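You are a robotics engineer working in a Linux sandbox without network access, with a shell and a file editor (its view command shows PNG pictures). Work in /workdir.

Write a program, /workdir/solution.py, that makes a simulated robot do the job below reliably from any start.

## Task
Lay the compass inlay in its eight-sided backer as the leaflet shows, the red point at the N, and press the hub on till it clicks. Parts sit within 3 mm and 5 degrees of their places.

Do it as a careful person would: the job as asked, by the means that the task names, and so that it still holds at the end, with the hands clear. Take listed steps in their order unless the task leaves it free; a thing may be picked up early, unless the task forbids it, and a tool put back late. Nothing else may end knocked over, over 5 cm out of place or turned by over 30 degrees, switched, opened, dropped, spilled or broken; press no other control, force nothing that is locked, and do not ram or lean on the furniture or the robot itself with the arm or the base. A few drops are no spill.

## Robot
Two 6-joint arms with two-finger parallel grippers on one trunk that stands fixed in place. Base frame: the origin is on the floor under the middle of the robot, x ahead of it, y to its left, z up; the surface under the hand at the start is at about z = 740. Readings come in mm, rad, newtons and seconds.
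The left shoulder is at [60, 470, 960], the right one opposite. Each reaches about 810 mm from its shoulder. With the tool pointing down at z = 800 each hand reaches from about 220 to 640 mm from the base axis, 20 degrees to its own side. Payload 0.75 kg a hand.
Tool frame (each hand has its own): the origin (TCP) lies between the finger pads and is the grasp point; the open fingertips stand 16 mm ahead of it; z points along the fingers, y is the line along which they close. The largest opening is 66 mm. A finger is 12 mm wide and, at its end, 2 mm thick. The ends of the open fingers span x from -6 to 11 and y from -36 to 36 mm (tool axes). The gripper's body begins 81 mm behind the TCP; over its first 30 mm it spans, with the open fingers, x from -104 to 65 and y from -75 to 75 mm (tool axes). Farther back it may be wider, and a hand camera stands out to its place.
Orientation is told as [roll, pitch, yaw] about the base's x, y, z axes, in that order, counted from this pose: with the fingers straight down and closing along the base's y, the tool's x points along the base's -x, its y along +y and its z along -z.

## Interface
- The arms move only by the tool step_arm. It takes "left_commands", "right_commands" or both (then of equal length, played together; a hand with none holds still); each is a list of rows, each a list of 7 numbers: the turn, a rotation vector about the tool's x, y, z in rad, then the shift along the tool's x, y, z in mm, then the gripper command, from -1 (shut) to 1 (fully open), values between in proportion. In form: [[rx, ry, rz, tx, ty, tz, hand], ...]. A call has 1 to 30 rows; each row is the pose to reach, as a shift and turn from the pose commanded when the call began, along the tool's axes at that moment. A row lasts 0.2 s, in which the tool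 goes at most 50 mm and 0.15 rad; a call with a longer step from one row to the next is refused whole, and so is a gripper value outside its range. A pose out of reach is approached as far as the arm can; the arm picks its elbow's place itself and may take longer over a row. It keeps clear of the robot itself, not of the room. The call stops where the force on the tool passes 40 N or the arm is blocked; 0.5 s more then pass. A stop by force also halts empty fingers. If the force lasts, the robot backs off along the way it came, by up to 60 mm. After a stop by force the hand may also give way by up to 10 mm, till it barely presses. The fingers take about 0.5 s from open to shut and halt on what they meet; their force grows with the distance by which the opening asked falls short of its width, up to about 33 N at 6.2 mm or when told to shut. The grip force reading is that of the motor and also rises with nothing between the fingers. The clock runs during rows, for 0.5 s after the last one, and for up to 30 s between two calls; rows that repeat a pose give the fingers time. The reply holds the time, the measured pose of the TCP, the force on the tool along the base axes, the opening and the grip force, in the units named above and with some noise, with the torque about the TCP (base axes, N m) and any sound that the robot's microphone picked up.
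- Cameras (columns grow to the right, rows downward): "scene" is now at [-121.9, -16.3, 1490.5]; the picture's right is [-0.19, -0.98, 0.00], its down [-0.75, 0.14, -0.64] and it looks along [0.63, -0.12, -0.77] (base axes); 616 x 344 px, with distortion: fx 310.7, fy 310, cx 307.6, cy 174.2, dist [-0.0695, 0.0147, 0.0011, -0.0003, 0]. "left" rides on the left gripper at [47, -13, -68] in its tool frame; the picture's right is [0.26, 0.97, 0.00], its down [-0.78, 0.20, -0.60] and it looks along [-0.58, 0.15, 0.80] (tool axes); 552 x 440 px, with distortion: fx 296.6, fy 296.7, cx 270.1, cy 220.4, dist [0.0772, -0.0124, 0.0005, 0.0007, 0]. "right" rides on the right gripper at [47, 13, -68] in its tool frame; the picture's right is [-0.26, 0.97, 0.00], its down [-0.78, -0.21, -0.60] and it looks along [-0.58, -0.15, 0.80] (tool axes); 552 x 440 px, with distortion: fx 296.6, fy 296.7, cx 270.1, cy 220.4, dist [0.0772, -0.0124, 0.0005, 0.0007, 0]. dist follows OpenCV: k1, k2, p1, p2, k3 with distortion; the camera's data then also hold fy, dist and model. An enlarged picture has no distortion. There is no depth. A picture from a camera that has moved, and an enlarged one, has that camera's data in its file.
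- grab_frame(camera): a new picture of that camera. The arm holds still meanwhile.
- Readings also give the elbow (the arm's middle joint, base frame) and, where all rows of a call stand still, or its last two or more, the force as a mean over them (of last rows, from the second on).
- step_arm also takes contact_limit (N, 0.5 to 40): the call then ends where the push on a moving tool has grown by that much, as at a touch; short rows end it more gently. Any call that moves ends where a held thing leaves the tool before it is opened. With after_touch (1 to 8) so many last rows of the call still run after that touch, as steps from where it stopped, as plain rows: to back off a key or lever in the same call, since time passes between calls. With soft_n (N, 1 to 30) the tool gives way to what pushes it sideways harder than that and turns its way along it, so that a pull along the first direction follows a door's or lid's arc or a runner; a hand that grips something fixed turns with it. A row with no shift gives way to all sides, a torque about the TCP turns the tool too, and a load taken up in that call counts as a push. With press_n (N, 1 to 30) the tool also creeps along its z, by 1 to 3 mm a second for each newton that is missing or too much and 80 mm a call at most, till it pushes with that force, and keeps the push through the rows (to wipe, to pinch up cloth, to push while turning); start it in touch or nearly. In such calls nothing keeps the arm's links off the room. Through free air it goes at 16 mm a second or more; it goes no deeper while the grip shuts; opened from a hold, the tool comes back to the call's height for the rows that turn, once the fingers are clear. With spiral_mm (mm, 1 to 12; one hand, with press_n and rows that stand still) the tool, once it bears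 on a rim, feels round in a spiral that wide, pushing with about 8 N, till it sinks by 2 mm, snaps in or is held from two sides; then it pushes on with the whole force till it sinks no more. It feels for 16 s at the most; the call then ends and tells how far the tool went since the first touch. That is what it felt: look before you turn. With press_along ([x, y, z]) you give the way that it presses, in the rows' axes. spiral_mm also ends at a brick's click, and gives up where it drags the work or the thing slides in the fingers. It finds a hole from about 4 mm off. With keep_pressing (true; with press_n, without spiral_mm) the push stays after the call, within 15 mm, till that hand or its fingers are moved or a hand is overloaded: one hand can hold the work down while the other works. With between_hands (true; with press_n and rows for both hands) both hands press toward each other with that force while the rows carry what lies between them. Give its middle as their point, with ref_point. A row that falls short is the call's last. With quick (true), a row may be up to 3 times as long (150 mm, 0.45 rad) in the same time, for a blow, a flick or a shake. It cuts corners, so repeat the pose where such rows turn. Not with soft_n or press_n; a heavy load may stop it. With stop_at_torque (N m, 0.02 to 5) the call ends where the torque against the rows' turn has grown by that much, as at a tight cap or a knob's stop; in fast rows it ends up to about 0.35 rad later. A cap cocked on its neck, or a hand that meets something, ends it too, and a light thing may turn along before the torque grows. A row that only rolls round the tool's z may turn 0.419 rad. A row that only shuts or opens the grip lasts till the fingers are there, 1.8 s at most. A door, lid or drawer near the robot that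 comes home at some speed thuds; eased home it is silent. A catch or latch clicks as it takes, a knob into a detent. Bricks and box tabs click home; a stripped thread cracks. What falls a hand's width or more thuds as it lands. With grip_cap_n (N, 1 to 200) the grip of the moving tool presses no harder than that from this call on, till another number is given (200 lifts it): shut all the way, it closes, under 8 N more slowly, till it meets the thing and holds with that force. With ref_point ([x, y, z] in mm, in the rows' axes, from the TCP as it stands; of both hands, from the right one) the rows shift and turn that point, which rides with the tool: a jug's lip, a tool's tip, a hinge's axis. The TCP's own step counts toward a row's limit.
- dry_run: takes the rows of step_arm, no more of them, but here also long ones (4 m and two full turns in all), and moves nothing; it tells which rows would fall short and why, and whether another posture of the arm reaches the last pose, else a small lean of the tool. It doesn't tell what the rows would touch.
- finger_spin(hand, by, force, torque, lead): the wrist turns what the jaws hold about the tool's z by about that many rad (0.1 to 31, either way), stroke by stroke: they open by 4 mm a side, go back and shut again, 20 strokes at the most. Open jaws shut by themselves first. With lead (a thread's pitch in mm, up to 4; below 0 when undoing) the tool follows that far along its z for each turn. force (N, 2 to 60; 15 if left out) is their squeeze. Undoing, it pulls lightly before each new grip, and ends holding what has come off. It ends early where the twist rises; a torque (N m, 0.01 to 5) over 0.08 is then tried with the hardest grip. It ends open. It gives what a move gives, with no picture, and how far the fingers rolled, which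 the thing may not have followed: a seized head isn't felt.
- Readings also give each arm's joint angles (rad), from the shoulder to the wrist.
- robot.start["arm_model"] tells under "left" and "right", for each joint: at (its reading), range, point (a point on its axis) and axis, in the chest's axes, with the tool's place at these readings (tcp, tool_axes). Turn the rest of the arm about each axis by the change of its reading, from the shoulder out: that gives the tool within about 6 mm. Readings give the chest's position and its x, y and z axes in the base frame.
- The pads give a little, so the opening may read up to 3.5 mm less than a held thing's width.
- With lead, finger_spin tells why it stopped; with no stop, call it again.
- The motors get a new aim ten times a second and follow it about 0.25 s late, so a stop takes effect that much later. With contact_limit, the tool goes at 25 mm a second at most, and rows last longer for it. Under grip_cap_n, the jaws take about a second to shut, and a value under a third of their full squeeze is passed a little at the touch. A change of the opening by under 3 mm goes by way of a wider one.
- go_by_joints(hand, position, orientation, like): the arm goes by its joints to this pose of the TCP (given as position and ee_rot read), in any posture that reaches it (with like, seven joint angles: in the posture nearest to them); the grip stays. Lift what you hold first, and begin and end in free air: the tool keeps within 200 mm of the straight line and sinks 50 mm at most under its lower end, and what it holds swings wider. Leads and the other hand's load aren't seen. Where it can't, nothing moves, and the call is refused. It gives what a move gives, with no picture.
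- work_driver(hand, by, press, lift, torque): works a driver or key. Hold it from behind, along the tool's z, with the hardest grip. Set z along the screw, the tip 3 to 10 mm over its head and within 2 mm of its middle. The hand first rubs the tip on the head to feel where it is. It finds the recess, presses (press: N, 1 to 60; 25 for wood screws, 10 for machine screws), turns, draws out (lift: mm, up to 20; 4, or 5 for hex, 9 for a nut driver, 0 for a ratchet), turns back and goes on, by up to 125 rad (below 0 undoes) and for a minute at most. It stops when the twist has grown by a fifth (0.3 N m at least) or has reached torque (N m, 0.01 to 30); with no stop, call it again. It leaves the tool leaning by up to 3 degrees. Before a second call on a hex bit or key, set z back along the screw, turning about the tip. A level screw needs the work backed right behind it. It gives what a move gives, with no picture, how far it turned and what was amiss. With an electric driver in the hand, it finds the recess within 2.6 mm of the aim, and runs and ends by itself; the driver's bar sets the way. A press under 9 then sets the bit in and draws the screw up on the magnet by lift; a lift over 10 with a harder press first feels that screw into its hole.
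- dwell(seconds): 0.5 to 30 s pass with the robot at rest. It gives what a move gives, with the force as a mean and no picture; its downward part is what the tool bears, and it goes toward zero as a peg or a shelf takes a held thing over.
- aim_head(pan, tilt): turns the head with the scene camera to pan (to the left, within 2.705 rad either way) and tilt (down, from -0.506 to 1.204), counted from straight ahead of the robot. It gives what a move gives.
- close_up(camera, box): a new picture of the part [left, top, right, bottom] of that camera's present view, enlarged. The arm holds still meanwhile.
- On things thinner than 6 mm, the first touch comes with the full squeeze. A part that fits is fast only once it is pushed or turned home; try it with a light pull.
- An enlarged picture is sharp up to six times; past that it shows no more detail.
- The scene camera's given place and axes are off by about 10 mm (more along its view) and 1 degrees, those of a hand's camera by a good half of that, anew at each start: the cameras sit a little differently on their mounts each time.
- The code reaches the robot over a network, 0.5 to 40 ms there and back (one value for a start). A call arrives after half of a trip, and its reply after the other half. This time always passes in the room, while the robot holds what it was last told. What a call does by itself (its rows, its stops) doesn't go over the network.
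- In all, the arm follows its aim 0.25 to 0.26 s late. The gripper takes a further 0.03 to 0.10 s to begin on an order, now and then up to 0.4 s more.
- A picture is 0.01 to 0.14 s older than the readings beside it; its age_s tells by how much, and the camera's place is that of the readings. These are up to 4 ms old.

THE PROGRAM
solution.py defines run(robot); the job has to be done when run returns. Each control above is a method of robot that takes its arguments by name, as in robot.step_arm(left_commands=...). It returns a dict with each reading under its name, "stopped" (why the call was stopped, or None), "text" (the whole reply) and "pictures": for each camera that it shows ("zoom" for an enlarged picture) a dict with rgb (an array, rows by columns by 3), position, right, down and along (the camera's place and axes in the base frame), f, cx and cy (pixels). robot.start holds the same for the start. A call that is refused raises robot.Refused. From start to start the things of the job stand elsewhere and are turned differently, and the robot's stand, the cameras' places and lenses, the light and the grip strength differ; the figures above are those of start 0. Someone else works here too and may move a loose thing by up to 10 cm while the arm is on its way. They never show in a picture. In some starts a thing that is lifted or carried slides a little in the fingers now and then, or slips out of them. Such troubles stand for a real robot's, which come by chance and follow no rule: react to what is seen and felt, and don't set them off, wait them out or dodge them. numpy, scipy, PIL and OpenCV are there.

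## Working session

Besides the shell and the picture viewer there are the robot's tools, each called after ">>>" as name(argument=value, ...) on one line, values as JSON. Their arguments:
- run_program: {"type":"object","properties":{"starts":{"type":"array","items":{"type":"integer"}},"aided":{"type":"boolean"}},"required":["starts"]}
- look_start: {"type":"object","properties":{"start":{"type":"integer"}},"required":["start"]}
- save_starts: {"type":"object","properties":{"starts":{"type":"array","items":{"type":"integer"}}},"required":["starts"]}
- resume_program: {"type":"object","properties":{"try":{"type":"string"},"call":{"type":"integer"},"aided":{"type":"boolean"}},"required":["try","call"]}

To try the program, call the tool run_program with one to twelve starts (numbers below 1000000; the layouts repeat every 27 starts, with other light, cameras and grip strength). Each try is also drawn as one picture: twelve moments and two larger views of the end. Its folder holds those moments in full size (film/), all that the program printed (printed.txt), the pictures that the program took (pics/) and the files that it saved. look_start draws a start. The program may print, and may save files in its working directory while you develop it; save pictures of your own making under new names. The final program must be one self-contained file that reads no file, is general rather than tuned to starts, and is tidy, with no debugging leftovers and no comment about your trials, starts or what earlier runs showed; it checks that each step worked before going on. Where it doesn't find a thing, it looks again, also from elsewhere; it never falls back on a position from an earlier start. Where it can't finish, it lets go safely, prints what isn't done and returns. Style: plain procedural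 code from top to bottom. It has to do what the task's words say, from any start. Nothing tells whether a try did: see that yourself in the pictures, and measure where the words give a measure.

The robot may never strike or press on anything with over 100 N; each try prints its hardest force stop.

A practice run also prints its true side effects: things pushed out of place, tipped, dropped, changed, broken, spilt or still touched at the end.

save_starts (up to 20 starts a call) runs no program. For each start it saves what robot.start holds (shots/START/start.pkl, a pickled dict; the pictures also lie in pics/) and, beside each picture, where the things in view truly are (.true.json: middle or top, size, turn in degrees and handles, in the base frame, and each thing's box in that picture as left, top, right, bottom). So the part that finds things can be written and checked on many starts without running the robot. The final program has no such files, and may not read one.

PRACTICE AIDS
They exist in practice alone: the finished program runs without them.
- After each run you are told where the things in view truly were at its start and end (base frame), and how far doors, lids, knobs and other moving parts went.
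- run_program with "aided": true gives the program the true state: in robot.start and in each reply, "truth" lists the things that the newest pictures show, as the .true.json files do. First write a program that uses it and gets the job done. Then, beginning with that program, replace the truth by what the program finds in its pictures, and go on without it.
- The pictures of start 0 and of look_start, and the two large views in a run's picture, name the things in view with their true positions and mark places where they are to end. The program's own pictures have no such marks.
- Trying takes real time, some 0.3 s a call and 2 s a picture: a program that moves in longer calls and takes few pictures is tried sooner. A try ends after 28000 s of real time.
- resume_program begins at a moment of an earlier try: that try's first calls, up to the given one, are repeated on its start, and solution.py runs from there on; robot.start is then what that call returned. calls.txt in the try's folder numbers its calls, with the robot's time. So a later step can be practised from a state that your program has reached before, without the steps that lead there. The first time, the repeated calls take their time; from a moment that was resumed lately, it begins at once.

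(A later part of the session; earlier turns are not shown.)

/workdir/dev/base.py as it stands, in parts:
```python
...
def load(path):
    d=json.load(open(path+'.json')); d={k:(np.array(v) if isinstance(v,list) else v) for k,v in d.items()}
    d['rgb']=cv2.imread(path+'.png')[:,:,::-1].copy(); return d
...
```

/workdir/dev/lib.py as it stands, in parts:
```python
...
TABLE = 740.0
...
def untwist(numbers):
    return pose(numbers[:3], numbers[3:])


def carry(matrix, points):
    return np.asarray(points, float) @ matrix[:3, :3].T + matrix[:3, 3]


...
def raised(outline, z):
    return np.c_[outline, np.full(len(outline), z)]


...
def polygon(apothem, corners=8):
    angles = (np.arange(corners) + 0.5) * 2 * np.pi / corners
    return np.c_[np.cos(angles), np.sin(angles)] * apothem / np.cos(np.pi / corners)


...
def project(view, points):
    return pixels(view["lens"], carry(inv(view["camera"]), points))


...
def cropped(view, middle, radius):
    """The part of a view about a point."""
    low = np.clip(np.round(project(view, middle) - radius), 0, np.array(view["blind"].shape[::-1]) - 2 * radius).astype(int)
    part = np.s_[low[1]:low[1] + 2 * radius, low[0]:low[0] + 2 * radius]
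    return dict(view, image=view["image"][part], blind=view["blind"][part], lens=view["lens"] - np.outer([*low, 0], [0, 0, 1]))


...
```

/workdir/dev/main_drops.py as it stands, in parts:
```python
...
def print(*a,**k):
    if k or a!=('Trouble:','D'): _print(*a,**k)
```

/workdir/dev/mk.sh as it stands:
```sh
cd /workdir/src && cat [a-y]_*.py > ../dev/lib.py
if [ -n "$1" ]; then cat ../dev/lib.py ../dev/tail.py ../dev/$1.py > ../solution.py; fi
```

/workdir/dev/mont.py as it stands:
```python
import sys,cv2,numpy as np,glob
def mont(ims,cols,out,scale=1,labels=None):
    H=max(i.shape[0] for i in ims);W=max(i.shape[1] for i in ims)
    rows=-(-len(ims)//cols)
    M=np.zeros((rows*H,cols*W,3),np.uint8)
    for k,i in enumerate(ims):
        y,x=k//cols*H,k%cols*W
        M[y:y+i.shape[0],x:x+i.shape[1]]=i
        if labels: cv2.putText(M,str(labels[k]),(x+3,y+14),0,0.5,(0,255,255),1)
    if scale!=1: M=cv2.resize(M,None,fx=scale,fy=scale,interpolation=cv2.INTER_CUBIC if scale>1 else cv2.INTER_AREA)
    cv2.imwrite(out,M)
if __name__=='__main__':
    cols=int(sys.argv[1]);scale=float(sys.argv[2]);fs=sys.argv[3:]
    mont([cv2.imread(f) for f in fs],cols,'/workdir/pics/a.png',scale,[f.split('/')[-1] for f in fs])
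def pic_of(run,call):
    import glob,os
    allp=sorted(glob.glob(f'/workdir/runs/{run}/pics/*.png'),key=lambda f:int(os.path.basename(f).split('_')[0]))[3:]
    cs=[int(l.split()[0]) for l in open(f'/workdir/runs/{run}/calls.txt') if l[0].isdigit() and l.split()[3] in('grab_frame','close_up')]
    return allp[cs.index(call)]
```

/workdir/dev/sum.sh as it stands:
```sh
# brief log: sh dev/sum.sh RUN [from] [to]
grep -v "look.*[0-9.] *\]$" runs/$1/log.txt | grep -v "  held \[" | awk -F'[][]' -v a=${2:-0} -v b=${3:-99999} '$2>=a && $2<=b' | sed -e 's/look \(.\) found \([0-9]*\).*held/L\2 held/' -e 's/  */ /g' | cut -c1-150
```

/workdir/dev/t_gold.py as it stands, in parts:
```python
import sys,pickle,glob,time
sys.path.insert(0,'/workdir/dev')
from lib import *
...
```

View /workdir/pics/a.png

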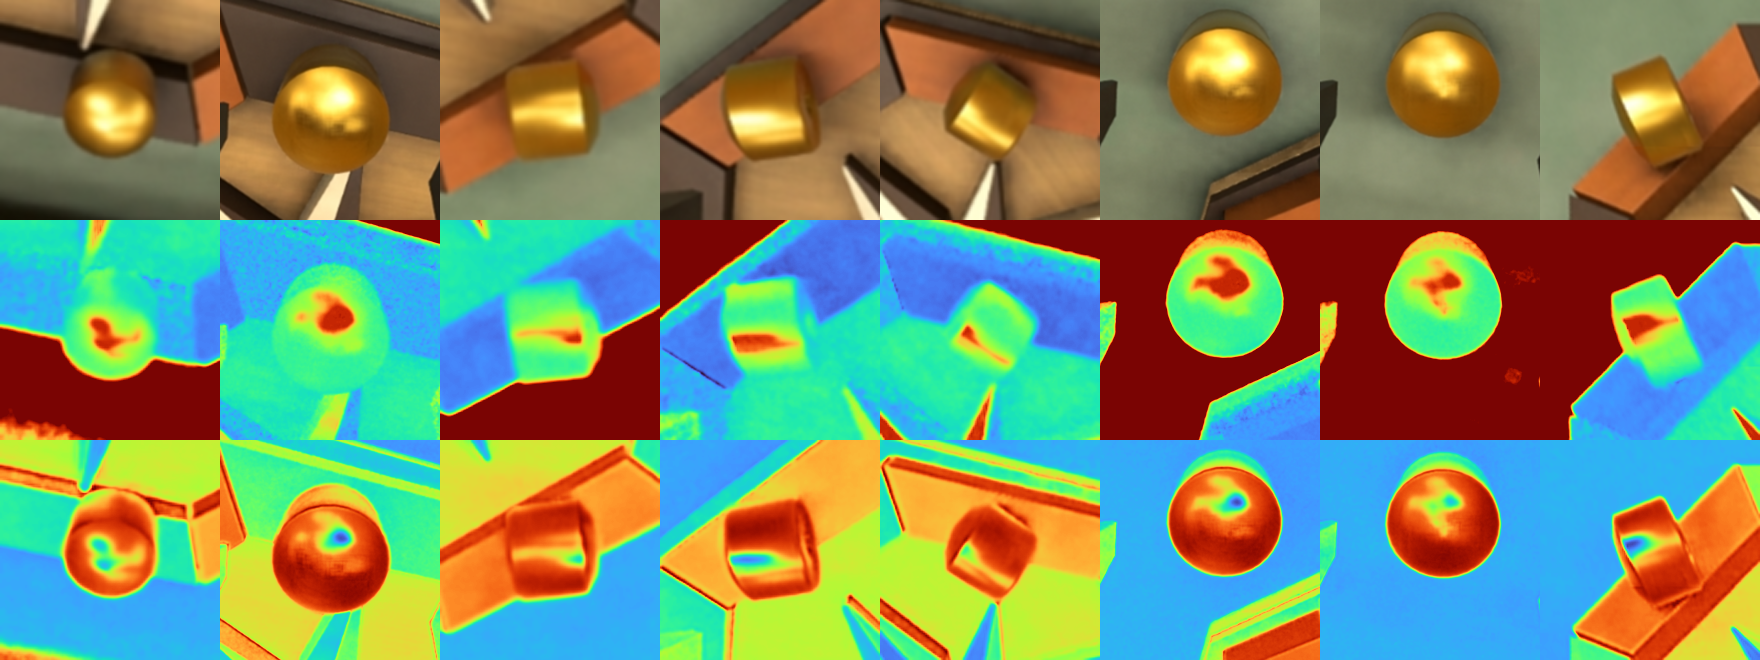

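```bash
cd /workdir; sh dev/sum.sh 046_start72 | head -90; echo; sh dev/sum.sh 046_start81 | head -90; echo; sh dev/sum.sh 056_start27010 | head -60; cat runs/056_start27010/printed.txt; grep -h "hub" runs/05[12]_start*/printed.txt | sort | uniq -c | sort -rn | head
```

```text
[12] survey 18 backer [569 12 0 1] missing [] strays [] 32s
[12] route 8.0 20.0 [ 3.2 117.5 97.7 115.4 185.4 202. 207.3 0. ]
[37] pick l hub [338 120 0 1] lean [-0. 0.] at [ 0. 0. 16.] open 59.0
[40] miss [-0.3 -0. 0.3]
[42] w 36.0 of 37.4
[43] DROP hub [ 342 135 92 -179]
[59] survey 18 backer [569 12 0 1] missing [] strays [('hub', 0, array([406, 124, 9, -1]), 27)] 124s
[59] pick l hub [406 124 9 -1] lean [-25. -9.3] at [ 0. 0. 16.] open 59.0
[63] miss [ 0.9 -0.3 1.8]
[65] w 36.5 of 37.4
[66] put [404. 140.] 0.0 0.0 0.0
[68] miss [-0.9 -0.2 -3.5]
[70] pick l hub [405 140 0 0] lean [-0. 0.] at [ 0. 0. 16.] open 59.0
[72] !! TROUBLE RuntimeError("the hub piece isn't where it was")
[85] survey 18 backer [569 12 0 1] missing [] strays [] 164s
[85] pick l hub [409 143 0 -4] lean [ 0. -0.] at [ 0. 0. 16.] open 59.0
[89] miss [-1. -0.3 -0.5]
[91] w 36.2 of 37.4
[92] DROP hub [415 156 82 168]
[106] survey 18 backer [569 12 0 1] missing [] strays [('hub', 0, array([378, 110, 2, -1]), 6)] 198s
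[106] pick l hub [378 110 2 -1] lean [ 6.2 -0.1] at [ 0. 0. 16.] open 59.0
[109] !! TROUBLE RuntimeError("the hub piece isn't where it was")
[122] survey 18 backer [569 12 0 1] missing [] strays [('hub', 0, array([332, 33, 2, 0]), 7)] 223s
[122] pick l hub [332 33 2 0] lean [-1.6 6.8] at [ 0. 0. 16.] open 59.0
[126] miss [ 0.3 -0.4 1.6]
[128] w 36.4 of 37.4
[129] put [348. 56.] 0.0 0.0 0.0
[131] miss [-0.5 -0. -0.5]
[133] pick l hub [349 56 0 0] lean [ 0. -0.] at [ 0. 0. 16.] open 59.0
[137] miss [-0.7 -0.5 -0.1]
[139] w 36.5 of 37.4
[140] DROP hub [333 57 107 55]
[143] REPLY step_arm None ['heard: thud']
[156] survey 18 backer [569 12 0 1] missing [] strays [('hub', 0, array([358, -22, 5, 0]), 17)] 279s
[156] pick l hub [358 -22 5 0] lean [-1.6 17. ] at [ 0. 0. 16.] open 59.0
[159] !! TROUBLE RuntimeError("the hub piece isn't where it was")
[172] survey 18 backer [569 12 0 1] missing [] strays [('hub', 0, array([359, -24, 4, 8]), 19)] 297s
[172] pick l hub [359 -24 4 8] lean [ 13.6 -13.5] at [ 0. 0. 16.] open 59.0
[175] !! TROUBLE RuntimeError("the hub piece isn't where it was")
[188] survey 18 backer [569 12 0 1] missing [] strays [('hub', 0, array([362, -23, -1, 14]), 20)] 316s
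[188] pick l hub [362 -23 -1 14] lean [ 6.7 -19.2] at [ 0. 0. 16.] open 59.0
[192] miss [-0.4 -0. -3.2]
[193] miss [-0.4 0.5 -3. ]
[195] w 41.0 of 37.4
[196] put [306. 0.] 22.5 0.0 0.0
[198] miss [0.5 0.5 1.5]
[200] pick l hub [306 0 0 22] lean [-0. -0.] at [ 0. 0. 16.] open 59.0
[203] !! TROUBLE RuntimeError("the hub piece isn't where it was")
[216] survey 18 backer [569 12 0 1] missing [] strays [('hub', 1, array([ 304, -23, 0, -159]), 0)] 361s
[216] pick l hub [ 308 -33 19 -159] lean [0. 0.] at [ 0. -2.7 16.5] open 55.0
[219] !! TROUBLE RuntimeError("the hub piece isn't where it was")
[232] survey 18 backer [569 12 0 1] missing [] strays [('hub', 1, array([ 304, -23, 0, -158]), 0)] 381s
[232] pick r hub [ 308 -33 19 -158] lean [-0. -0.] at [ 0. -2.7 16.5] open 55.0
[235] !! TROUBLE RuntimeError("the hub piece isn't where it was")
[248] survey 18 backer [569 12 0 1] missing [] strays [('hub', 3, array([305, -19, 0, 1]), 12)] 401s
[248] pick r hub [299 -18 32 159] lean [-11.7 -2.2] at [ 0. 0. 17.] open 59.0
[248] route 8.0 20.0 [ 8.3 117.1 95.5 109.9 185.1 192.8 200.1 0. ]
[251] !! TROUBLE RuntimeError("the hub piece isn't where it was")
[263] survey 18 backer [569 12 0 1] missing [] strays [('hub', 3, array([308, -17, -3, 0]), 11)] 419s
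[263] pick r hub [ 301 -18 29 -164] lean [-11. 1.6] at [ 0. 0. 17.] open 59.0
[263] route 8.0 20.0 [ 2. 114.2 94.9 108.6 174.6 189.2 201.3 0. ]
[266] !! TROUBLE RuntimeError("the hub piece isn't where it was")
[278] survey 18 backer [569 12 0 1] missing [] strays [('hub', 3, array([310, -18, -9, 3]), 8)] 437s
[278] pick r hub [ 305 -18 24 -175] lean [ 7.8 -0.2] at [ 0. 0. 17.] open 59.0
[282] miss [0.5 0.5 0.5]
[284] w 38.1 of 37.4
[285] put [278. -95.8] 180.0 0.9 0.0
[288] miss [0.8 0.7 0.5]
[303] survey 18 backer [569 12 0 1] missing [] strays [('hub', 1, array([ 282, -94, 0, -171]), 0)] 474s
[303] pick r hub [ 283 -105 19 -171] lean [7. 0.] at [ 0. -3.3 16.5] open 55.0
[303] route 8.0 20.0 [ 2.8 115.6 78.9 109.1 171.8 187.6 188.3 0. ]
[307] miss [0.4 0.2 0.2]
[309] w 35.8 of 33.0
[310] put [ 278. -133.4] 180.0 0.9 0.0
[313] miss [1.9 0.9 3.1]
[327] survey 18 backer [569 12 0 1] missing [] strays [('hub', 2, array([ 272, -119, 1, 7]), 6)] 512s
[327] pick r hub [ 272 -110 21 -177] lean [-10.8 -4.3] at [ 0. 3.3 16.5] open 55.0
[327] route 8.0 20.0 [ 0.6 113.6 115.5 106.7 166.1 187. 143.1 0. ]
[331] miss [ 0.6 0.5 -0.4]
[333] w 35.9 of 33.0
[334] put [ 300.2 -187.7] 22.5 0.9 0.0
[337] miss [-0.2 -0.1 -0.1]
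[340] GIVE UP
[340] END 541s

[12] survey 18 backer [567 10 0 0] missing [] strays [] 26s
[12] route 8.0 20.0 [ 2.8 144.1 112.4 41.5 29.4 200.2 220.6 0. ]
[38] pick l hub [339 199 0 0] lean [-0. 0.] at [ 0. 0. 16.] open 59.0
[41] miss [ 0.7 -1.1 0.8]
[43] w 36.3 of 37.4
[44] DROP hub [343 214 92 180]
[59] survey 18 backer [567 10 0 0] missing [] strays [] 114s
[59] pick l hub [349 179 0 0] lean [-0. 0.] at [ 0. 0. 16.] open 59.0
[63] miss [ 0.2 -0.7 0.6]
[65] w 36.8 of 37.4
[66] DROP hub [ 353 191 94 -179]
[80] survey 18 backer [567 10 0 0] missing [] strays [('hub', 0, array([346, 254, 2, 3]), 6)] 143s
[80] pick l hub [346 254 2 3] lean [ 5.8 -0.8] at [ 0. 0. 16.] open 59.0
[84] miss [ 0.7 -0.9 1.3]
[86] w 36.4 of 37.4
[87] put [348. 224.] 0.0 0.0 0.0
[89] miss [ 0.8 -0.3 0.8]
[91] pick l hub [347 224 0 0] lean [-0. 0.] at [ 0. 0. 16.] open 59.0
[93] !! TROUBLE RuntimeError("the hub piece isn't where it was")
[106] survey 18 backer [567 10 0 0] missing [] strays [] 182s
[106] pick l hub [351 225 0 -2] lean [ 0. -0.] at [ 0. 0. 16.] open 59.0
[112] miss [1.1 0.4 1. ]
[114] w 36.6 of 37.4
[115] DROP hub [ 417 293 102 -178]
[129] survey 17 backer [567 10 0 0] missing ['hub'] strays [] 221s
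[132] seek []
[132] pick l hub [344 256 19 76] lean [-5.5 -8.7] at [ 0. -2.7 16.5] open 55.0
[132] route 2.0 16.25 [8.2 0. ]
[135] miss [ 0.6 -1. 1.7]
[137] w 35.7 of 33.0
[138] put [311.8 201.7] 22.5 0.9 0.0
[138] route 4.0 15.26 [13.2 54.3 56.9 0. ]
[140] REPLY step_arm stopped in row 30 (left hand): the held thing left the tool; the commanded pose is now the measured one []
[140] !! TROUBLE RuntimeError('stopped in row 30 (left hand): the held thing left the tool; the commanded pose is now the measured one')
[154] survey 18 backer [567 10 0 0] missing [] strays [('hub', 1, array([249, 168, 0, 178]), 0)] 266s
[154] pick l hub [249 157 19 178] lean [0. 0.] at [ 0. -2.7 16.5] open 55.0
[157] !! TROUBLE RuntimeError("the hub piece isn't where it was")
[169] survey 18 backer [567 10 0 0] missing [] strays [('hub', 1, array([247, 168, 0, 170]), 0)] 287s
[169] pick l hub [245 158 19 170] lean [ 7. -0.] at [ 0. -3.3 16.5] open 55.0
[172] !! TROUBLE RuntimeError("the hub piece isn't where it was")
[184] survey 18 backer [567 10 0 0] missing [] strays [('hub', 1, array([247, 168, 0, 170]), 0)] 309s
[184] pick l hub [245 158 19 170] lean [-0. -0.] at [ 0. -2.7 16.5] open 55.0
[187] !! TROUBLE RuntimeError("the hub piece isn't where it was")
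[199] survey 18 backer [567 10 0 0] missing [] strays [('hub', 1, array([247, 168, 0, 169]), 0)] 334s
[199] pick l hub [245 158 19 169] lean [-0. 0.] at [ 0. -2.7 16.5] open 55.0
[202] !! TROUBLE RuntimeError("the hub piece isn't where it was")
[214] survey 18 backer [567 10 0 0] missing [] strays [('hub', 1, array([248, 168, 0, 169]), 0)] 357s
[214] pick l hub [246 158 19 169] lean [7. 0.] at [ 0. -3.3 16.5] open 55.0
[218] miss [ 1.1 -0.5 0.9]
[220] w 36.8 of 33.0
[221] put [297.7 131.8] -112.5 0.9 0.0
[223] miss [ 0.8 -0.5 0.8]
[238] survey 18 backer [567 10 0 0] missing [] strays [('hub', 1, array([255, 146, 1, 61]), 9)] 397s
[238] GIVE UP
[238] END 397s

[11] survey 18 backer [404 209 0 0] missing [] strays [] 14s
[11] pick l hub [374 488 0 0] lean [0. 0.] at [ 0. 0. 21.5] open 59.0
[11] route 2.0 20.0 [34.1 0. ]
[14] rival hub 0 0.99/140 -> 0 0.99/140 
[15] miss [1.3 0.2 0.9]
[17] w 36.2 of 37.4
[17] #### IN HAND after 2 steps, troubles 0
[19] DROP 106 [301 195 88 23] 11
[32] survey 17 backer [404 209 0 0] missing ['hub'] strays [] 61s
[35] seek []
[35] pick l hub [274 192 30 0] lean [-0. 0.] at [ 0. 0. 16.] open 59.0
[38] rival hub 0 0.75/185 -> 0 0.75/185 
[38] !! TROUBLE RuntimeError("the hub piece isn't where it was")
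[50] survey 18 backer [404 209 0 0] missing [] strays [('hub', 0, array([275, 192, 34, -2]), 1)] 103s
[50] pick l hub [275 192 34 -2] lean [ 1.2 -0.1] at [ 0. 0. 16.] open 59.0
[53] rival hub 0 0.77/173 -> 0 0.77/173 
[54] miss [ 0.6 -1.4 1.1]
[56] w 35.8 of 37.4
[57] put [278. 42.] 0.0 0.0 0.0
[59] miss [ 0.3 -0.8 -0.1]
[61] pick l hub [278 43 0 0] lean [-0. -0.] at [ 0. 0. 21.5] open 59.0
[63] rival hub 0 0.98/144 -> 0 0.98/144 
[64] miss [ 0. -1.8 0.5]
[66] w 36.2 of 37.4
[66] #### IN HAND after 6 steps, troubles 1
[68] DROP 115 [499 280 89 149] 12
[81] survey 17 backer [404 209 0 0] missing ['hub'] strays [] 170s
[102] seek ['hub']
[102] !! TROUBLE RuntimeError('no hub piece is found')
[113] survey 17 backer [404 209 0 0] missing ['hub'] strays [] 316s
[134] seek ['hub']
[134] !! TROUBLE RuntimeError('no hub piece is found')
[145] survey 17 backer [404 209 0 0] missing ['hub'] strays [] 461s
[165] seek ['hub']
[165] !! TROUBLE RuntimeError('no hub piece is found')
[176] survey 17 backer [404 209 0 0] missing ['hub'] strays [] 593s
[197] route 5.0 20.0 [106. 1. 1.3 7.1 0. ]
[201] seek ['hub']
[201] GIVE UP/TIME
[201] END 739s
Trouble: the hub piece isn't where it was
Trouble: no hub piece is found
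Trouble: no hub piece is found
Trouble: no hub piece is found
The inlay is laid and the hub has clicked on; the backer stands 225 mm from where it stood.
      5 The inlay is laid and the hub has clicked on; the backer stands 7 mm from where it stood.
      3 The inlay is laid and the hub has clicked on; the backer stands 9 mm from where it stood.
      3 The inlay is laid and the hub has clicked on; the backer stands 12 mm from where it stood.
      2 The inlay is laid and the hub has clicked on; the backer stands 6 mm from where it stood.
      2 The inlay is laid and the hub has clicked on; the backer stands 18 mm from where it stood.
      1 Trouble: the hub piece isn't where it was
      1 The inlay is laid and the hub has clicked on; the backer stands 8 mm from where it stood.
      1 The inlay is laid and the hub has clicked on; the backer stands 4 mm from where it stood.
      1 The inlay is laid and the hub has clicked on; the backer stands 27 mm from where it stood.
      1 The inlay is laid and the hub has clicked on; the backer stands 22 mm from where it stood.
```

```bash
cd /workdir; f=$(ls shots/*/pics/*scene*.true.json | head -1); python - <<P
import json
for t in json.load(open("$f")) if isinstance(json.load(open("$f")),list) else json.load(open("$f"))['things']:
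    print(t)
P
cat shots/*/pics/*scene*.true.json | grep -o '"name": "[^"]*"' | sort | uniq -c | sort -rn; ls shots | tr '\n' ' '; ls runs/055_start27003/views | head -3; cat dev/main_views.py
```

```text
{'name': 'north point', 'centre': [675.0, 211.0, 751.0], 'size': [33.0, 92.0, 22.0], 'yaw': -83.0, 'tilt': 0, 'foot_top_z': [740.0, 762.0], 'box': [188, 137, 200, 158]}
{'name': 'long point', 'centre': [564.0, 268.0, 751.0], 'size': [33.0, 92.0, 22.0], 'yaw': -93.0, 'tilt': 0, 'foot_top_z': [740.0, 762.0], 'box': [166, 160, 180, 186]}
{'name': 'long point', 'centre': [745.0, 279.0, 751.0], 'size': [33.0, 92.0, 22.0], 'yaw': -95.0, 'tilt': 0, 'foot_top_z': [740.0, 762.0], 'box': [170, 131, 176, 146]}
{'name': 'long point', 'centre': [560.0, 447.0, 751.0], 'size': [33.0, 92.0, 22.0], 'yaw': -107.0, 'tilt': 0, 'foot_top_z': [740.0, 762.0], 'box': [106, 169, 125, 197]}
{'name': 'short point', 'centre': [456.0, 222.0, 751.0], 'size': [26.0, 68.0, 22.0], 'yaw': -113.0, 'tilt': 0, 'foot_top_z': [740.0, 762.0], 'box': [180, 186, 194, 210]}
{'name': 'short point', 'centre': [507.0, 319.0, 751.0], 'size': [26.0, 68.0, 22.0], 'yaw': 92.0, 'tilt': 0, 'foot_top_z': [740.0, 762.0], 'box': [150, 179, 161, 201]}
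{'name': 'short point', 'centre': [350.0, 299.0, 751.0], 'size': [26.0, 68.0, 22.0], 'yaw': -4.0, 'tilt': 0, 'foot_top_z': [740.0, 762.0], 'box': [143, 228, 172, 240]}
{'name': 'short point', 'centre': [456.0, 415.0, 751.0], 'size': [26.0, 68.0, 22.0], 'yaw': -94.0, 'tilt': 0, 'foot_top_z': [740.0, 762.0], 'box': [113, 197, 126, 221]}
{'name': 'brown border piece', 'centre': [455.0, -208.0, 751.0], 'size': [123.0, 32.0, 22.0], 'yaw': 167.0, 'tilt': 0, 'foot_top_z': [740.0, 762.0], 'box': [324, 158, 336, 193]}
{'name': 'orange border piece', 'centre': [715.0, -280.0, 751.0], 'size': [123.0, 32.0, 22.0], 'yaw': -2.0, 'tilt': 0, 'foot_top_z': [740.0, 762.0], 'box': [326, 113, 339, 132]}
{'name': 'brown border piece', 'centre': [492.0, -368.0, 751.0], 'size': [123.0, 32.0, 22.0], 'yaw': -1.0, 'tilt': 0, 'foot_top_z': [740.0, 762.0], 'box': [365, 144, 385, 176]}
{'name': 'orange border piece', 'centre': [639.0, -431.0, 751.0], 'size': [123.0, 32.0, 22.0], 'yaw': 31.0, 'tilt': 0, 'foot_top_z': [740.0, 762.0], 'box': [369, 118, 392, 139]}
{'name': 'brown border piece', 'centre': [405.0, -283.0, 751.0], 'size': [123.0, 32.0, 22.0], 'yaw': 11.0, 'tilt': 0, 'foot_top_z': [740.0, 762.0], 'box': [344, 169, 371, 203]}
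{'name': 'orange border piece', 'centre': [654.0, -202.0, 751.0], 'size': [123.0, 32.0, 22.0], 'yaw': -8.0, 'tilt': 0, 'foot_top_z': [740.0, 762.0], 'box': [308, 119, 320, 147]}
{'name': 'brown border piece', 'centre': [657.0, -342.0, 751.0], 'size': [123.0, 32.0, 22.0], 'yaw': 3.0, 'tilt': 0, 'foot_top_z': [740.0, 762.0], 'box': [346, 114, 361, 139]}
{'name': 'orange border piece', 'centre': [336.0, -387.0, 751.0], 'size': [123.0, 32.0, 22.0], 'yaw': -161.0, 'tilt': 0, 'foot_top_z': [740.0, 762.0], 'box': [384, 178, 418, 213]}
     80 "name": "short point"
     80 "name": "orange border piece"
     80 "name": "brown border piece"
     60 "name": "long point"
     20 "name": "north point"
0 1 10 11 12 13 14 15 16 17 18 19 2 3 4 5 6 7 8 9 0040.pkl
0043.pkl
0046.pkl
_ns=next_step
def next_step(world):
    if world['stale'] or any(len(a['sightings'])<3 for a in world['arms'].values()): return _ns(world)
    rng=np.random.default_rng(int(abs(world['robot'].start['left_position'][0]*1000)));os.makedirs('views',exist_ok=True);checkpoint(world,'0')
    for side in('left','right'):
        arm=world['arms'][side];n=0
        while n<16:
            spot=np.array([rng.uniform(220,760),SIDES[side]*rng.choice([rng.uniform(0,620),rng.uniform(400,640)])])
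            tools = [level(*spot, TABLE + TALL + 30, k * np.pi / 4) @ DOWN @ shifted(back, 0, 0) for back in (90, 170) for k in rng.permutation(8)]
            tools = [tool for tool in tools if tool[0, 3] > STAND + 70 and reaches(arm, tool, margin=0.05)]
            if tools:
                n+=1;take_turn(world,arm);travel(arm,tools[0]);v=look(world,arm)
                pickle.dump((dict(v,image=np.float16(v['image']),found=None),world['things']),open('views/%04d.pkl'%_n[0],'wb'))
    return False
```

```bash
cd /workdir; sh dev/mk.sh; grep -l "gold hub" -r shots start0 2>/dev/null | head -3; grep -h -o '"name": "gold hub"[^}]*' -r shots start0 | head -2
cat > dev/t_sil.py <<'E'
import sys,pickle,glob,time
sys.path.insert(0,'/workdir/dev')
from lib import *
from mont import mont
from scipy.optimize import least_squares
np.set_printoptions(suppress=True,precision=2,linewidth=200)
def brassy(image):
    red, green, blue = cv2.split(image)
    return (blue < 0.33 * green) & (green > 0.6 * red) & (green < 1.05 * red) & (green > 25)
ims=[];guess=np.array([528,330,TABLE+52.])
for f in sorted(glob.glob('runs/056_start27010/views/*.pkl')):
    if int(f[-8:-4])<82: continue
    v=pickle.load(open(f,'rb'))[0];v['image']=np.float32(v['image'])
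    c=project(v,guess)
    if not((c>40).all() and (c<(510,400)).all()): continue
    k=cropped(v,guess,60);m=brassy(k['image'])
    im=cv2.resize(np.uint8(k['image'].clip(0,255))[...,::-1],None,fx=2,fy=2)
    mm=cv2.resize(np.uint8(m)*255,None,fx=2,fy=2,interpolation=0)
    cv2.putText(im,f[-8:-4],(2,12),0,.4,(255,255,255))
    ims.append(np.vstack([im,np.dstack([mm]*3)]))
print(len(ims));mont(ims[:16],8,'pics/a.png')
E
python dev/t_sil.py
```

```text
30
```

View /workdir/pics/a.png

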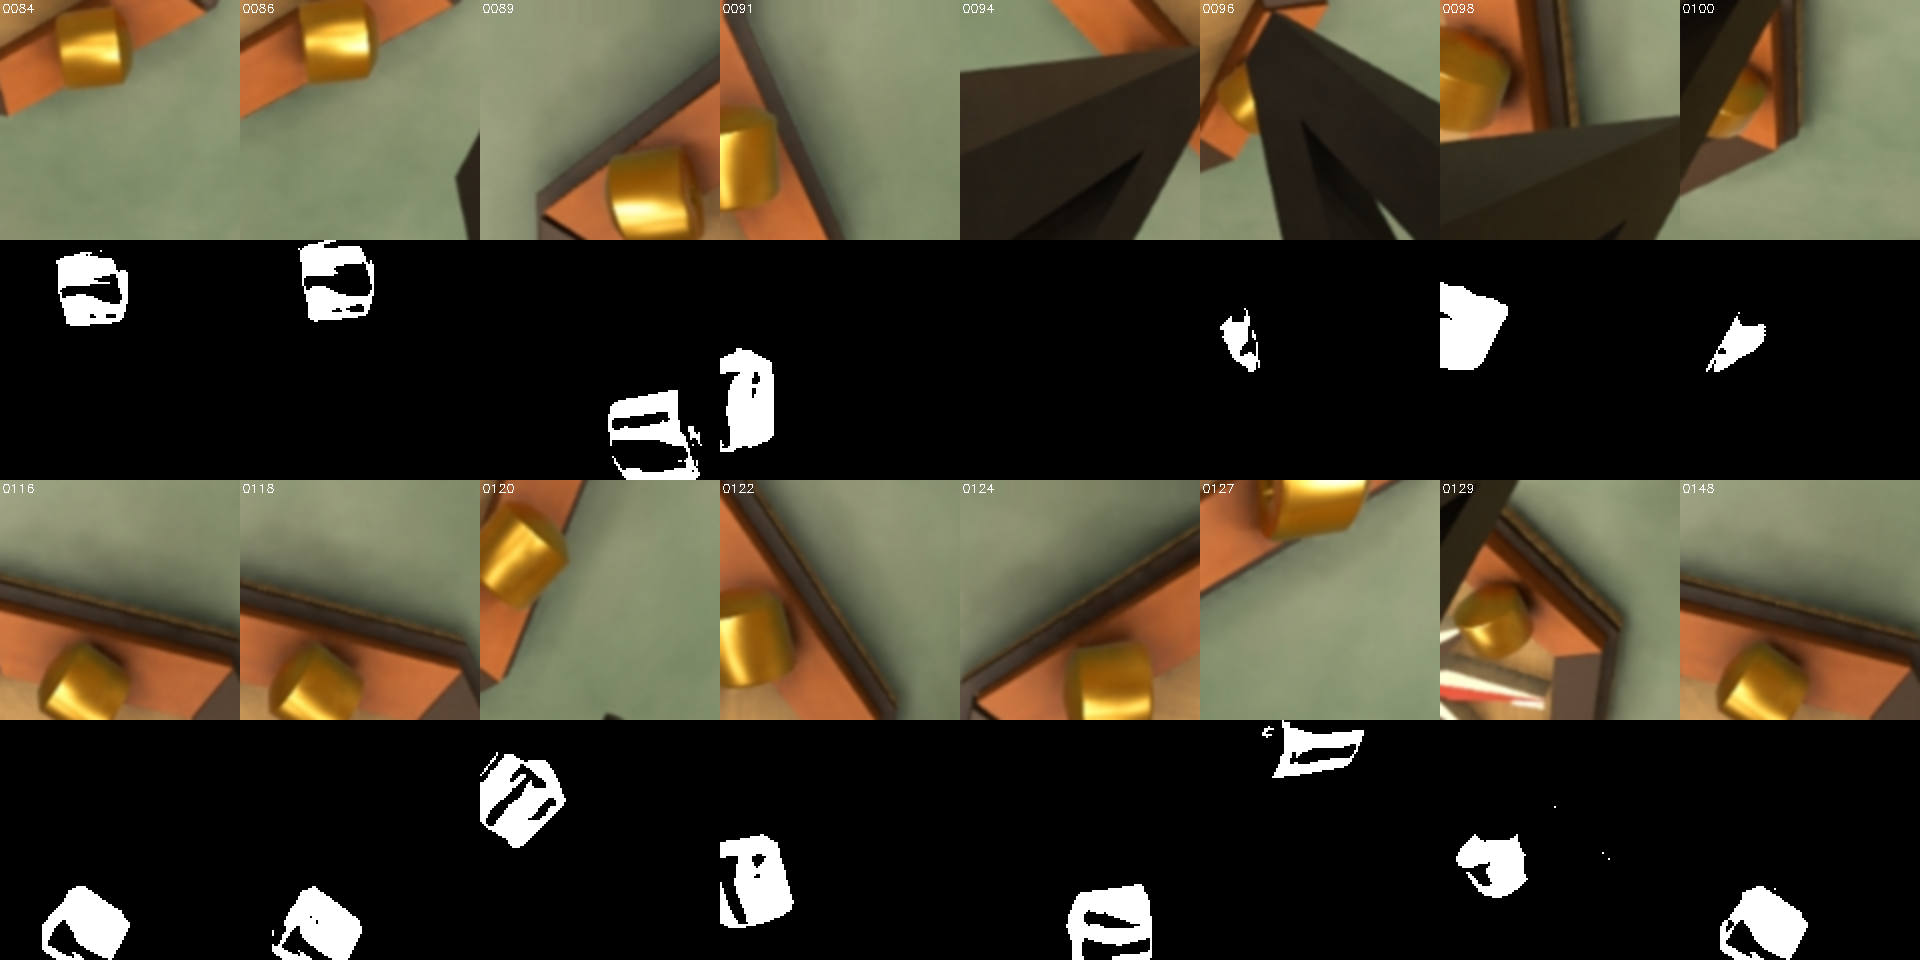

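```bash
cd /workdir; cat > dev/t_sil.py <<'E'
import sys,pickle,glob,time
sys.path.insert(0,'/workdir/dev')
from lib import *
from mont import mont
from scipy.optimize import least_squares
np.set_printoptions(suppress=True,precision=2,linewidth=200)
def brassy(image):
    red, green, blue = cv2.split(image)
    return (blue < 0.33 * green) & (green > 0.55 * red) & (green < 1.05 * red) & (green > 25)
def outline(k):
    m=cv2.morphologyEx(cv2.morphologyEx(np.uint8(brassy(k['image'])),cv2.MORPH_CLOSE,np.ones((3,3))),cv2.MORPH_OPEN,np.ones((3,3)))
    return cv2.convexHull(cv2.findNonZero(m))[:,0] if m.any() else None
ims=[];guess=np.array([505,305,TABLE+52.]);S=[]
for f in sorted(glob.glob('runs/056_start27010/views/*.pkl')):
    if int(f[-8:-4])<82: continue
    v=pickle.load(open(f,'rb'))[0];v['image']=np.float32(v['image'])
    c=project(v,guess)
    if not((c>40).all() and (c<(510,400)).all()): continue
    k=cropped(v,guess,50);o=outline(k)
    if o is None or cv2.dilate(cv2.fillConvexPoly(np.zeros((100,100),np.uint8),o,1),np.ones((5,5)))[k['blind']].any(): continue
    S.append((k,o,f[-8:-4]))
ways=polygon(1,24)*np.cos(np.pi/24)
def body(R,side,top):
    return np.vstack([raised(polygon(1,24)*np.cos(np.pi/24)*r,z-16) for r,z in[(R,0)]+[(R*s,top-(top-side)*s*s) for s in(1,.85,.7,.5,.25)]])
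def miss(x):
    p=carry(untwist(x[:6]),body(*x[6:9]))
    return np.concatenate([(project(k,p)@ways.T).max(0)-(o@ways.T).max(0)-x[9] for k,o,_ in S])
fits=sorted((least_squares(miss,np.r_[t,guess,18.7,28,35,0],loss='cauchy',f_scale=.7,x_scale=[.05]*3+[1]*7) for t in Rotation.random(10,random_state=0).as_rotvec()),key=lambda f:f.cost)
for f in fits: print(round(f.cost),untwist(f.x[:6])[:3,2],f.x[3:])
x=fits[0].x
for k,o,n in S:
    im=cv2.resize(np.uint8(k['image'].clip(0,255))[...,::-1],None,fx=3,fy=3,interpolation=cv2.INTER_CUBIC)
    cv2.polylines(im,[cv2.convexHull(np.int32((project(k,carry(untwist(x[:6]),body(*x[6:9])))+.5)*3))],True,(255,0,0));cv2.putText(im,n,(2,12),0,.4,(255,255,255));ims.append(im)
mont(ims[:18],6,'pics/a.png')
E
python dev/t_sil.py
```

```text
91 [ 0.38 -0.91 -0.14] [491.39 301.37 791.53  16.54  25.87  29.13  -0.43]
124 [ 0.75  0.25 -0.62] [493.41 305.43 790.57  15.35  22.61  30.32  -2.08]
125 [ 0.72  0.23 -0.65] [493.39 305.33 790.18  15.59  22.47  30.49  -1.89]
130 [ 0.55  0.06 -0.84] [493.79 304.48 787.63  17.69  19.15  30.79  -0.71]
132 [ 0.4   0.03 -0.91] [493.39 304.15 785.66  18.44  16.63  31.63  -0.47]
134 [-0.61 -0.37 -0.7 ] [486.44 302.06 789.39  16.27  19.83  28.53  -2.05]
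135 [-0.56 -0.38 -0.73] [486.51 301.89 788.98  16.81  19.16  28.71  -1.67]
136 [ 0.21 -0.06 -0.98] [492.02 303.49 784.77  19.48  16.08  26.2    0.54]
136 [ 0.21 -0.06 -0.98] [492.01 303.49 784.82  19.48  16.22  10.61   0.57]
141 [0.43 0.25 0.87] [493.31 306.13 799.35  17.3   16.97  21.34  -1.85]
```

View /workdir/pics/a.png

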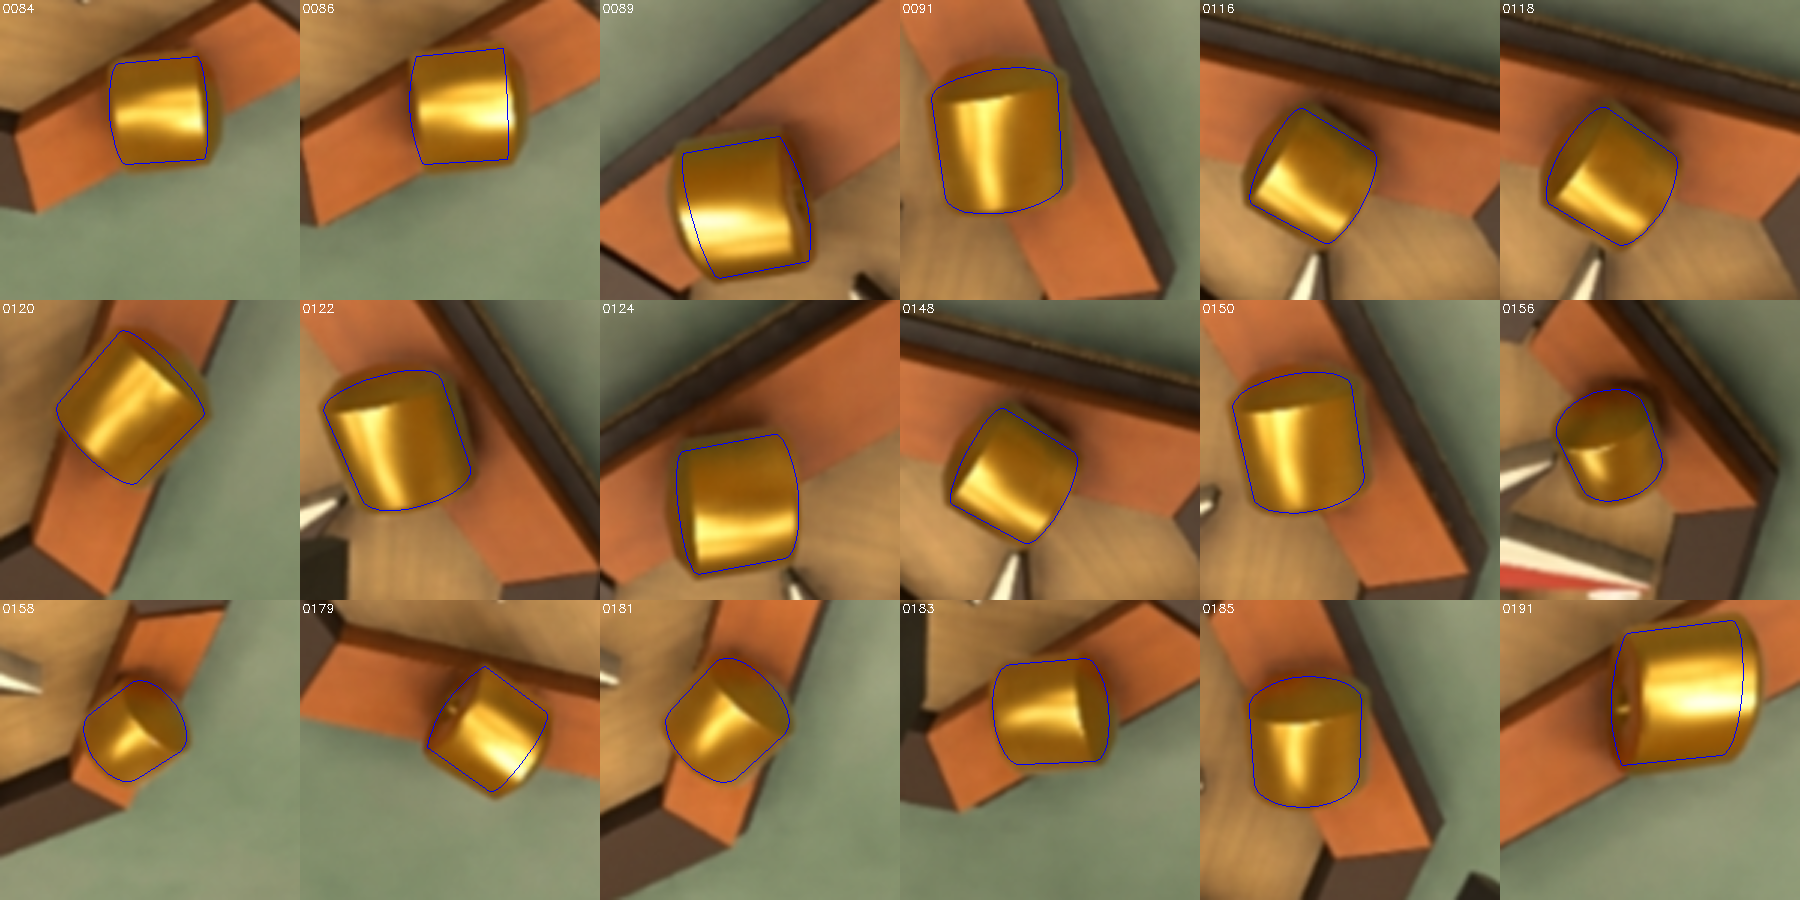

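```bash
cd /workdir; cat > dev/t_sil2.py <<'E'
import sys,pickle,glob,time
sys.path.insert(0,'/workdir/dev')
from lib import *
from mont import mont
def q(image):
    red, green, blue = cv2.split(image+8)
    return red*blue/green**2
ims=[];guess=np.array([491,301,TABLE+52.])
cm=lambda a:cv2.applyColorMap(np.uint8(np.clip(a,0,1)*255),cv2.COLORMAP_TURBO)
def tile(v,c,R):
    x,y=map(int,c);Q=q(v['image']);m=np.median(Q[~v['blind']]);print(m)
    f=lambda a:cv2.resize(cv2.copyMakeBorder(a,R,R,R,R,cv2.BORDER_REPLICATE)[y:y+2*R,x:x+2*R],(190,190),interpolation=cv2.INTER_CUBIC)
    Q=f(Q/m)
    return np.vstack([np.uint8(f(v['image']).clip(0,255))[...,::-1],cm(Q/1.5),np.dstack([np.uint8(Q<t)*255 for t in(.8,.7,.6)])])
for n,c,R in(('0035',(245,197),45),('0038',(263,150),100),('0063',(255,170),100))+tuple((n,None,45) for n in('0084','0089','0116','0120','0156','0179','0191')):
    v=pickle.load(open(f'runs/056_start27010/views/{n}.pkl','rb'))[0];v['image']=np.float32(v['image']);ims.append(tile(v,c or project(v,guess),R))
mont(ims,10,'pics/a.png')
E
python dev/t_sil2.py
```

```text
0.8509182
0.7966592
0.7517724
0.774184
0.8230771
0.7733773
0.78977215
0.75132406
0.7596039
0.7563286
```

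View /workdir/pics/a.png

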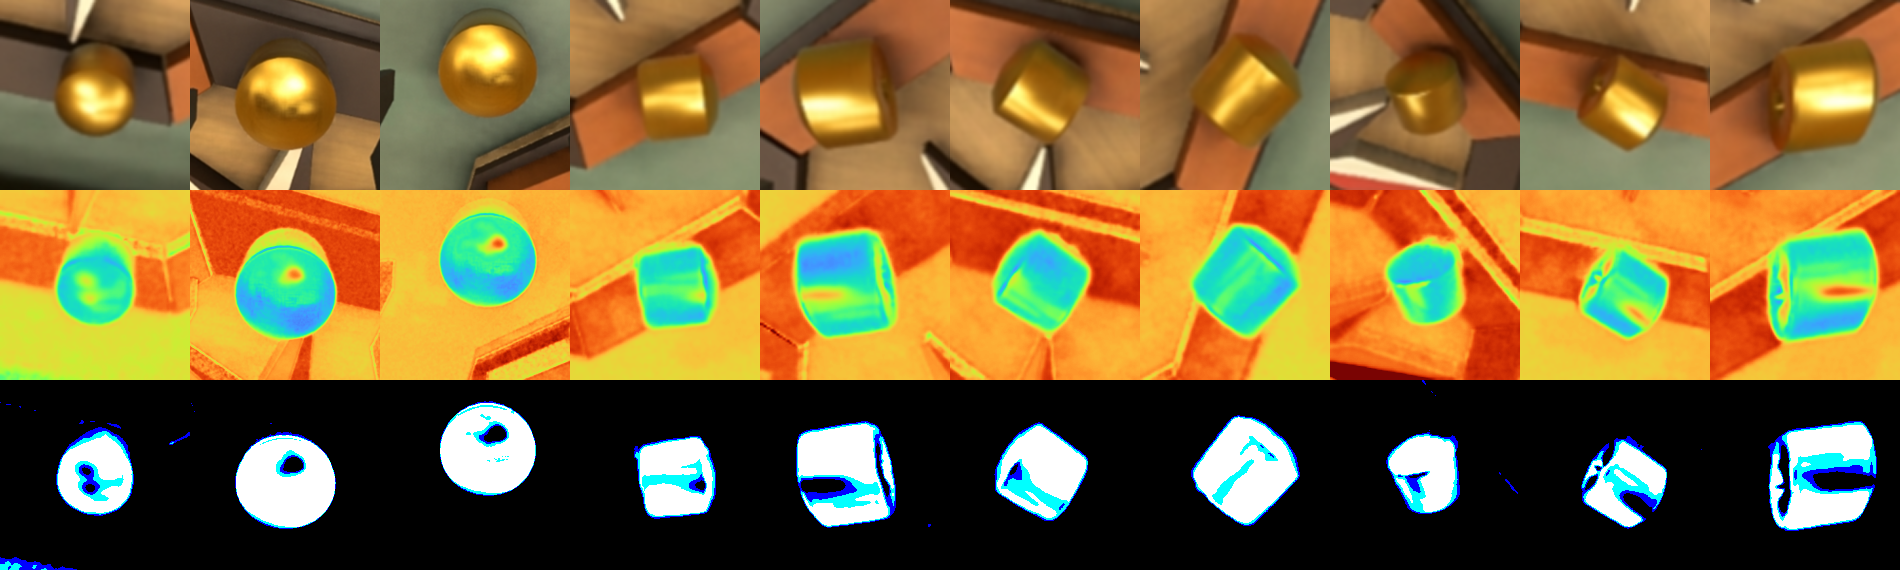

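```bash
cd /workdir; python - <<'E'
s=open('dev/t_sil.py').read()
s=s.replace("""    red, green, blue = cv2.split(image)
    return (blue < 0.33 * green) & (green > 0.55 * red) & (green < 1.05 * red) & (green > 25)""","""    red, green, blue = cv2.split(image+8);q=red*blue/green**2
    return q<float(sys.argv[1])*np.median(q)""")
open('dev/t_sil.py','w').write(s)
E
python dev/t_sil.py 0.75;python dev/t_sil.py 0.85
```

```text
70 [ 0.37 -0.92 -0.1 ] [491.09 302.3  792.16  16.98  27.33  31.11   0.25]
118 [0.67 0.36 0.65] [493.23 306.01 795.29  16.42  22.89  28.49  -1.41]
119 [-0.65 -0.34 -0.68] [487.26 302.99 789.63  16.4   22.57  28.56  -1.47]
119 [-0.65 -0.34 -0.68] [487.26 302.99 789.63  16.4   22.57  28.56  -1.47]
124 [ 0.52  0.06 -0.85] [493.52 304.67 787.42  17.59  19.76  29.41  -0.93]
125 [ 0.4   0.03 -0.91] [493.2  304.43 786.16  18.37  17.98  31.68  -0.5 ]
125 [ 0.4   0.03 -0.91] [493.21 304.43 786.16  18.36  17.96  31.63  -0.51]
125 [ 0.4   0.03 -0.91] [493.2  304.43 786.17  18.38  18.01  31.72  -0.49]
125 [ 0.4   0.03 -0.91] [493.21 304.43 786.17  18.38  17.96  31.86  -0.49]
125 [ 0.43  0.04 -0.9 ] [493.28 304.48 786.45  18.18  18.39  31.2   -0.61]
143 [ 0.38 -0.92 -0.09] [491.   302.5  792.07  17.21  27.7   31.49  -0.06]
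185 [0.68 0.38 0.63] [493.02 305.93 795.06  16.42  23.49  29.14  -1.84]
185 [-0.64 -0.36 -0.68] [487.43 302.99 789.92  16.68  23.06  30.04  -1.66]
185 [-0.65 -0.36 -0.67] [487.44 303.02 790.04  16.59  23.24  30.13  -1.69]
194 [ 0.37 -0.   -0.93] [492.91 304.09 785.45  18.73  17.35  32.46  -0.9 ]
194 [ 0.37 -0.   -0.93] [492.91 304.09 785.46  18.73  17.38  32.47  -0.89]
194 [ 0.37 -0.   -0.93] [492.9  304.1  785.47  18.73  17.4   32.48  -0.88]
194 [ 0.37 -0.   -0.93] [492.9  304.07 785.43  18.76  17.3   32.59  -0.86]
194 [ 0.47  0.06 -0.88] [493.3  304.6  786.65  18.07  19.02  30.64  -1.3 ]
194 [ 0.47  0.05 -0.88] [493.31 304.5  786.49  17.99  18.86  29.9   -1.41]
```

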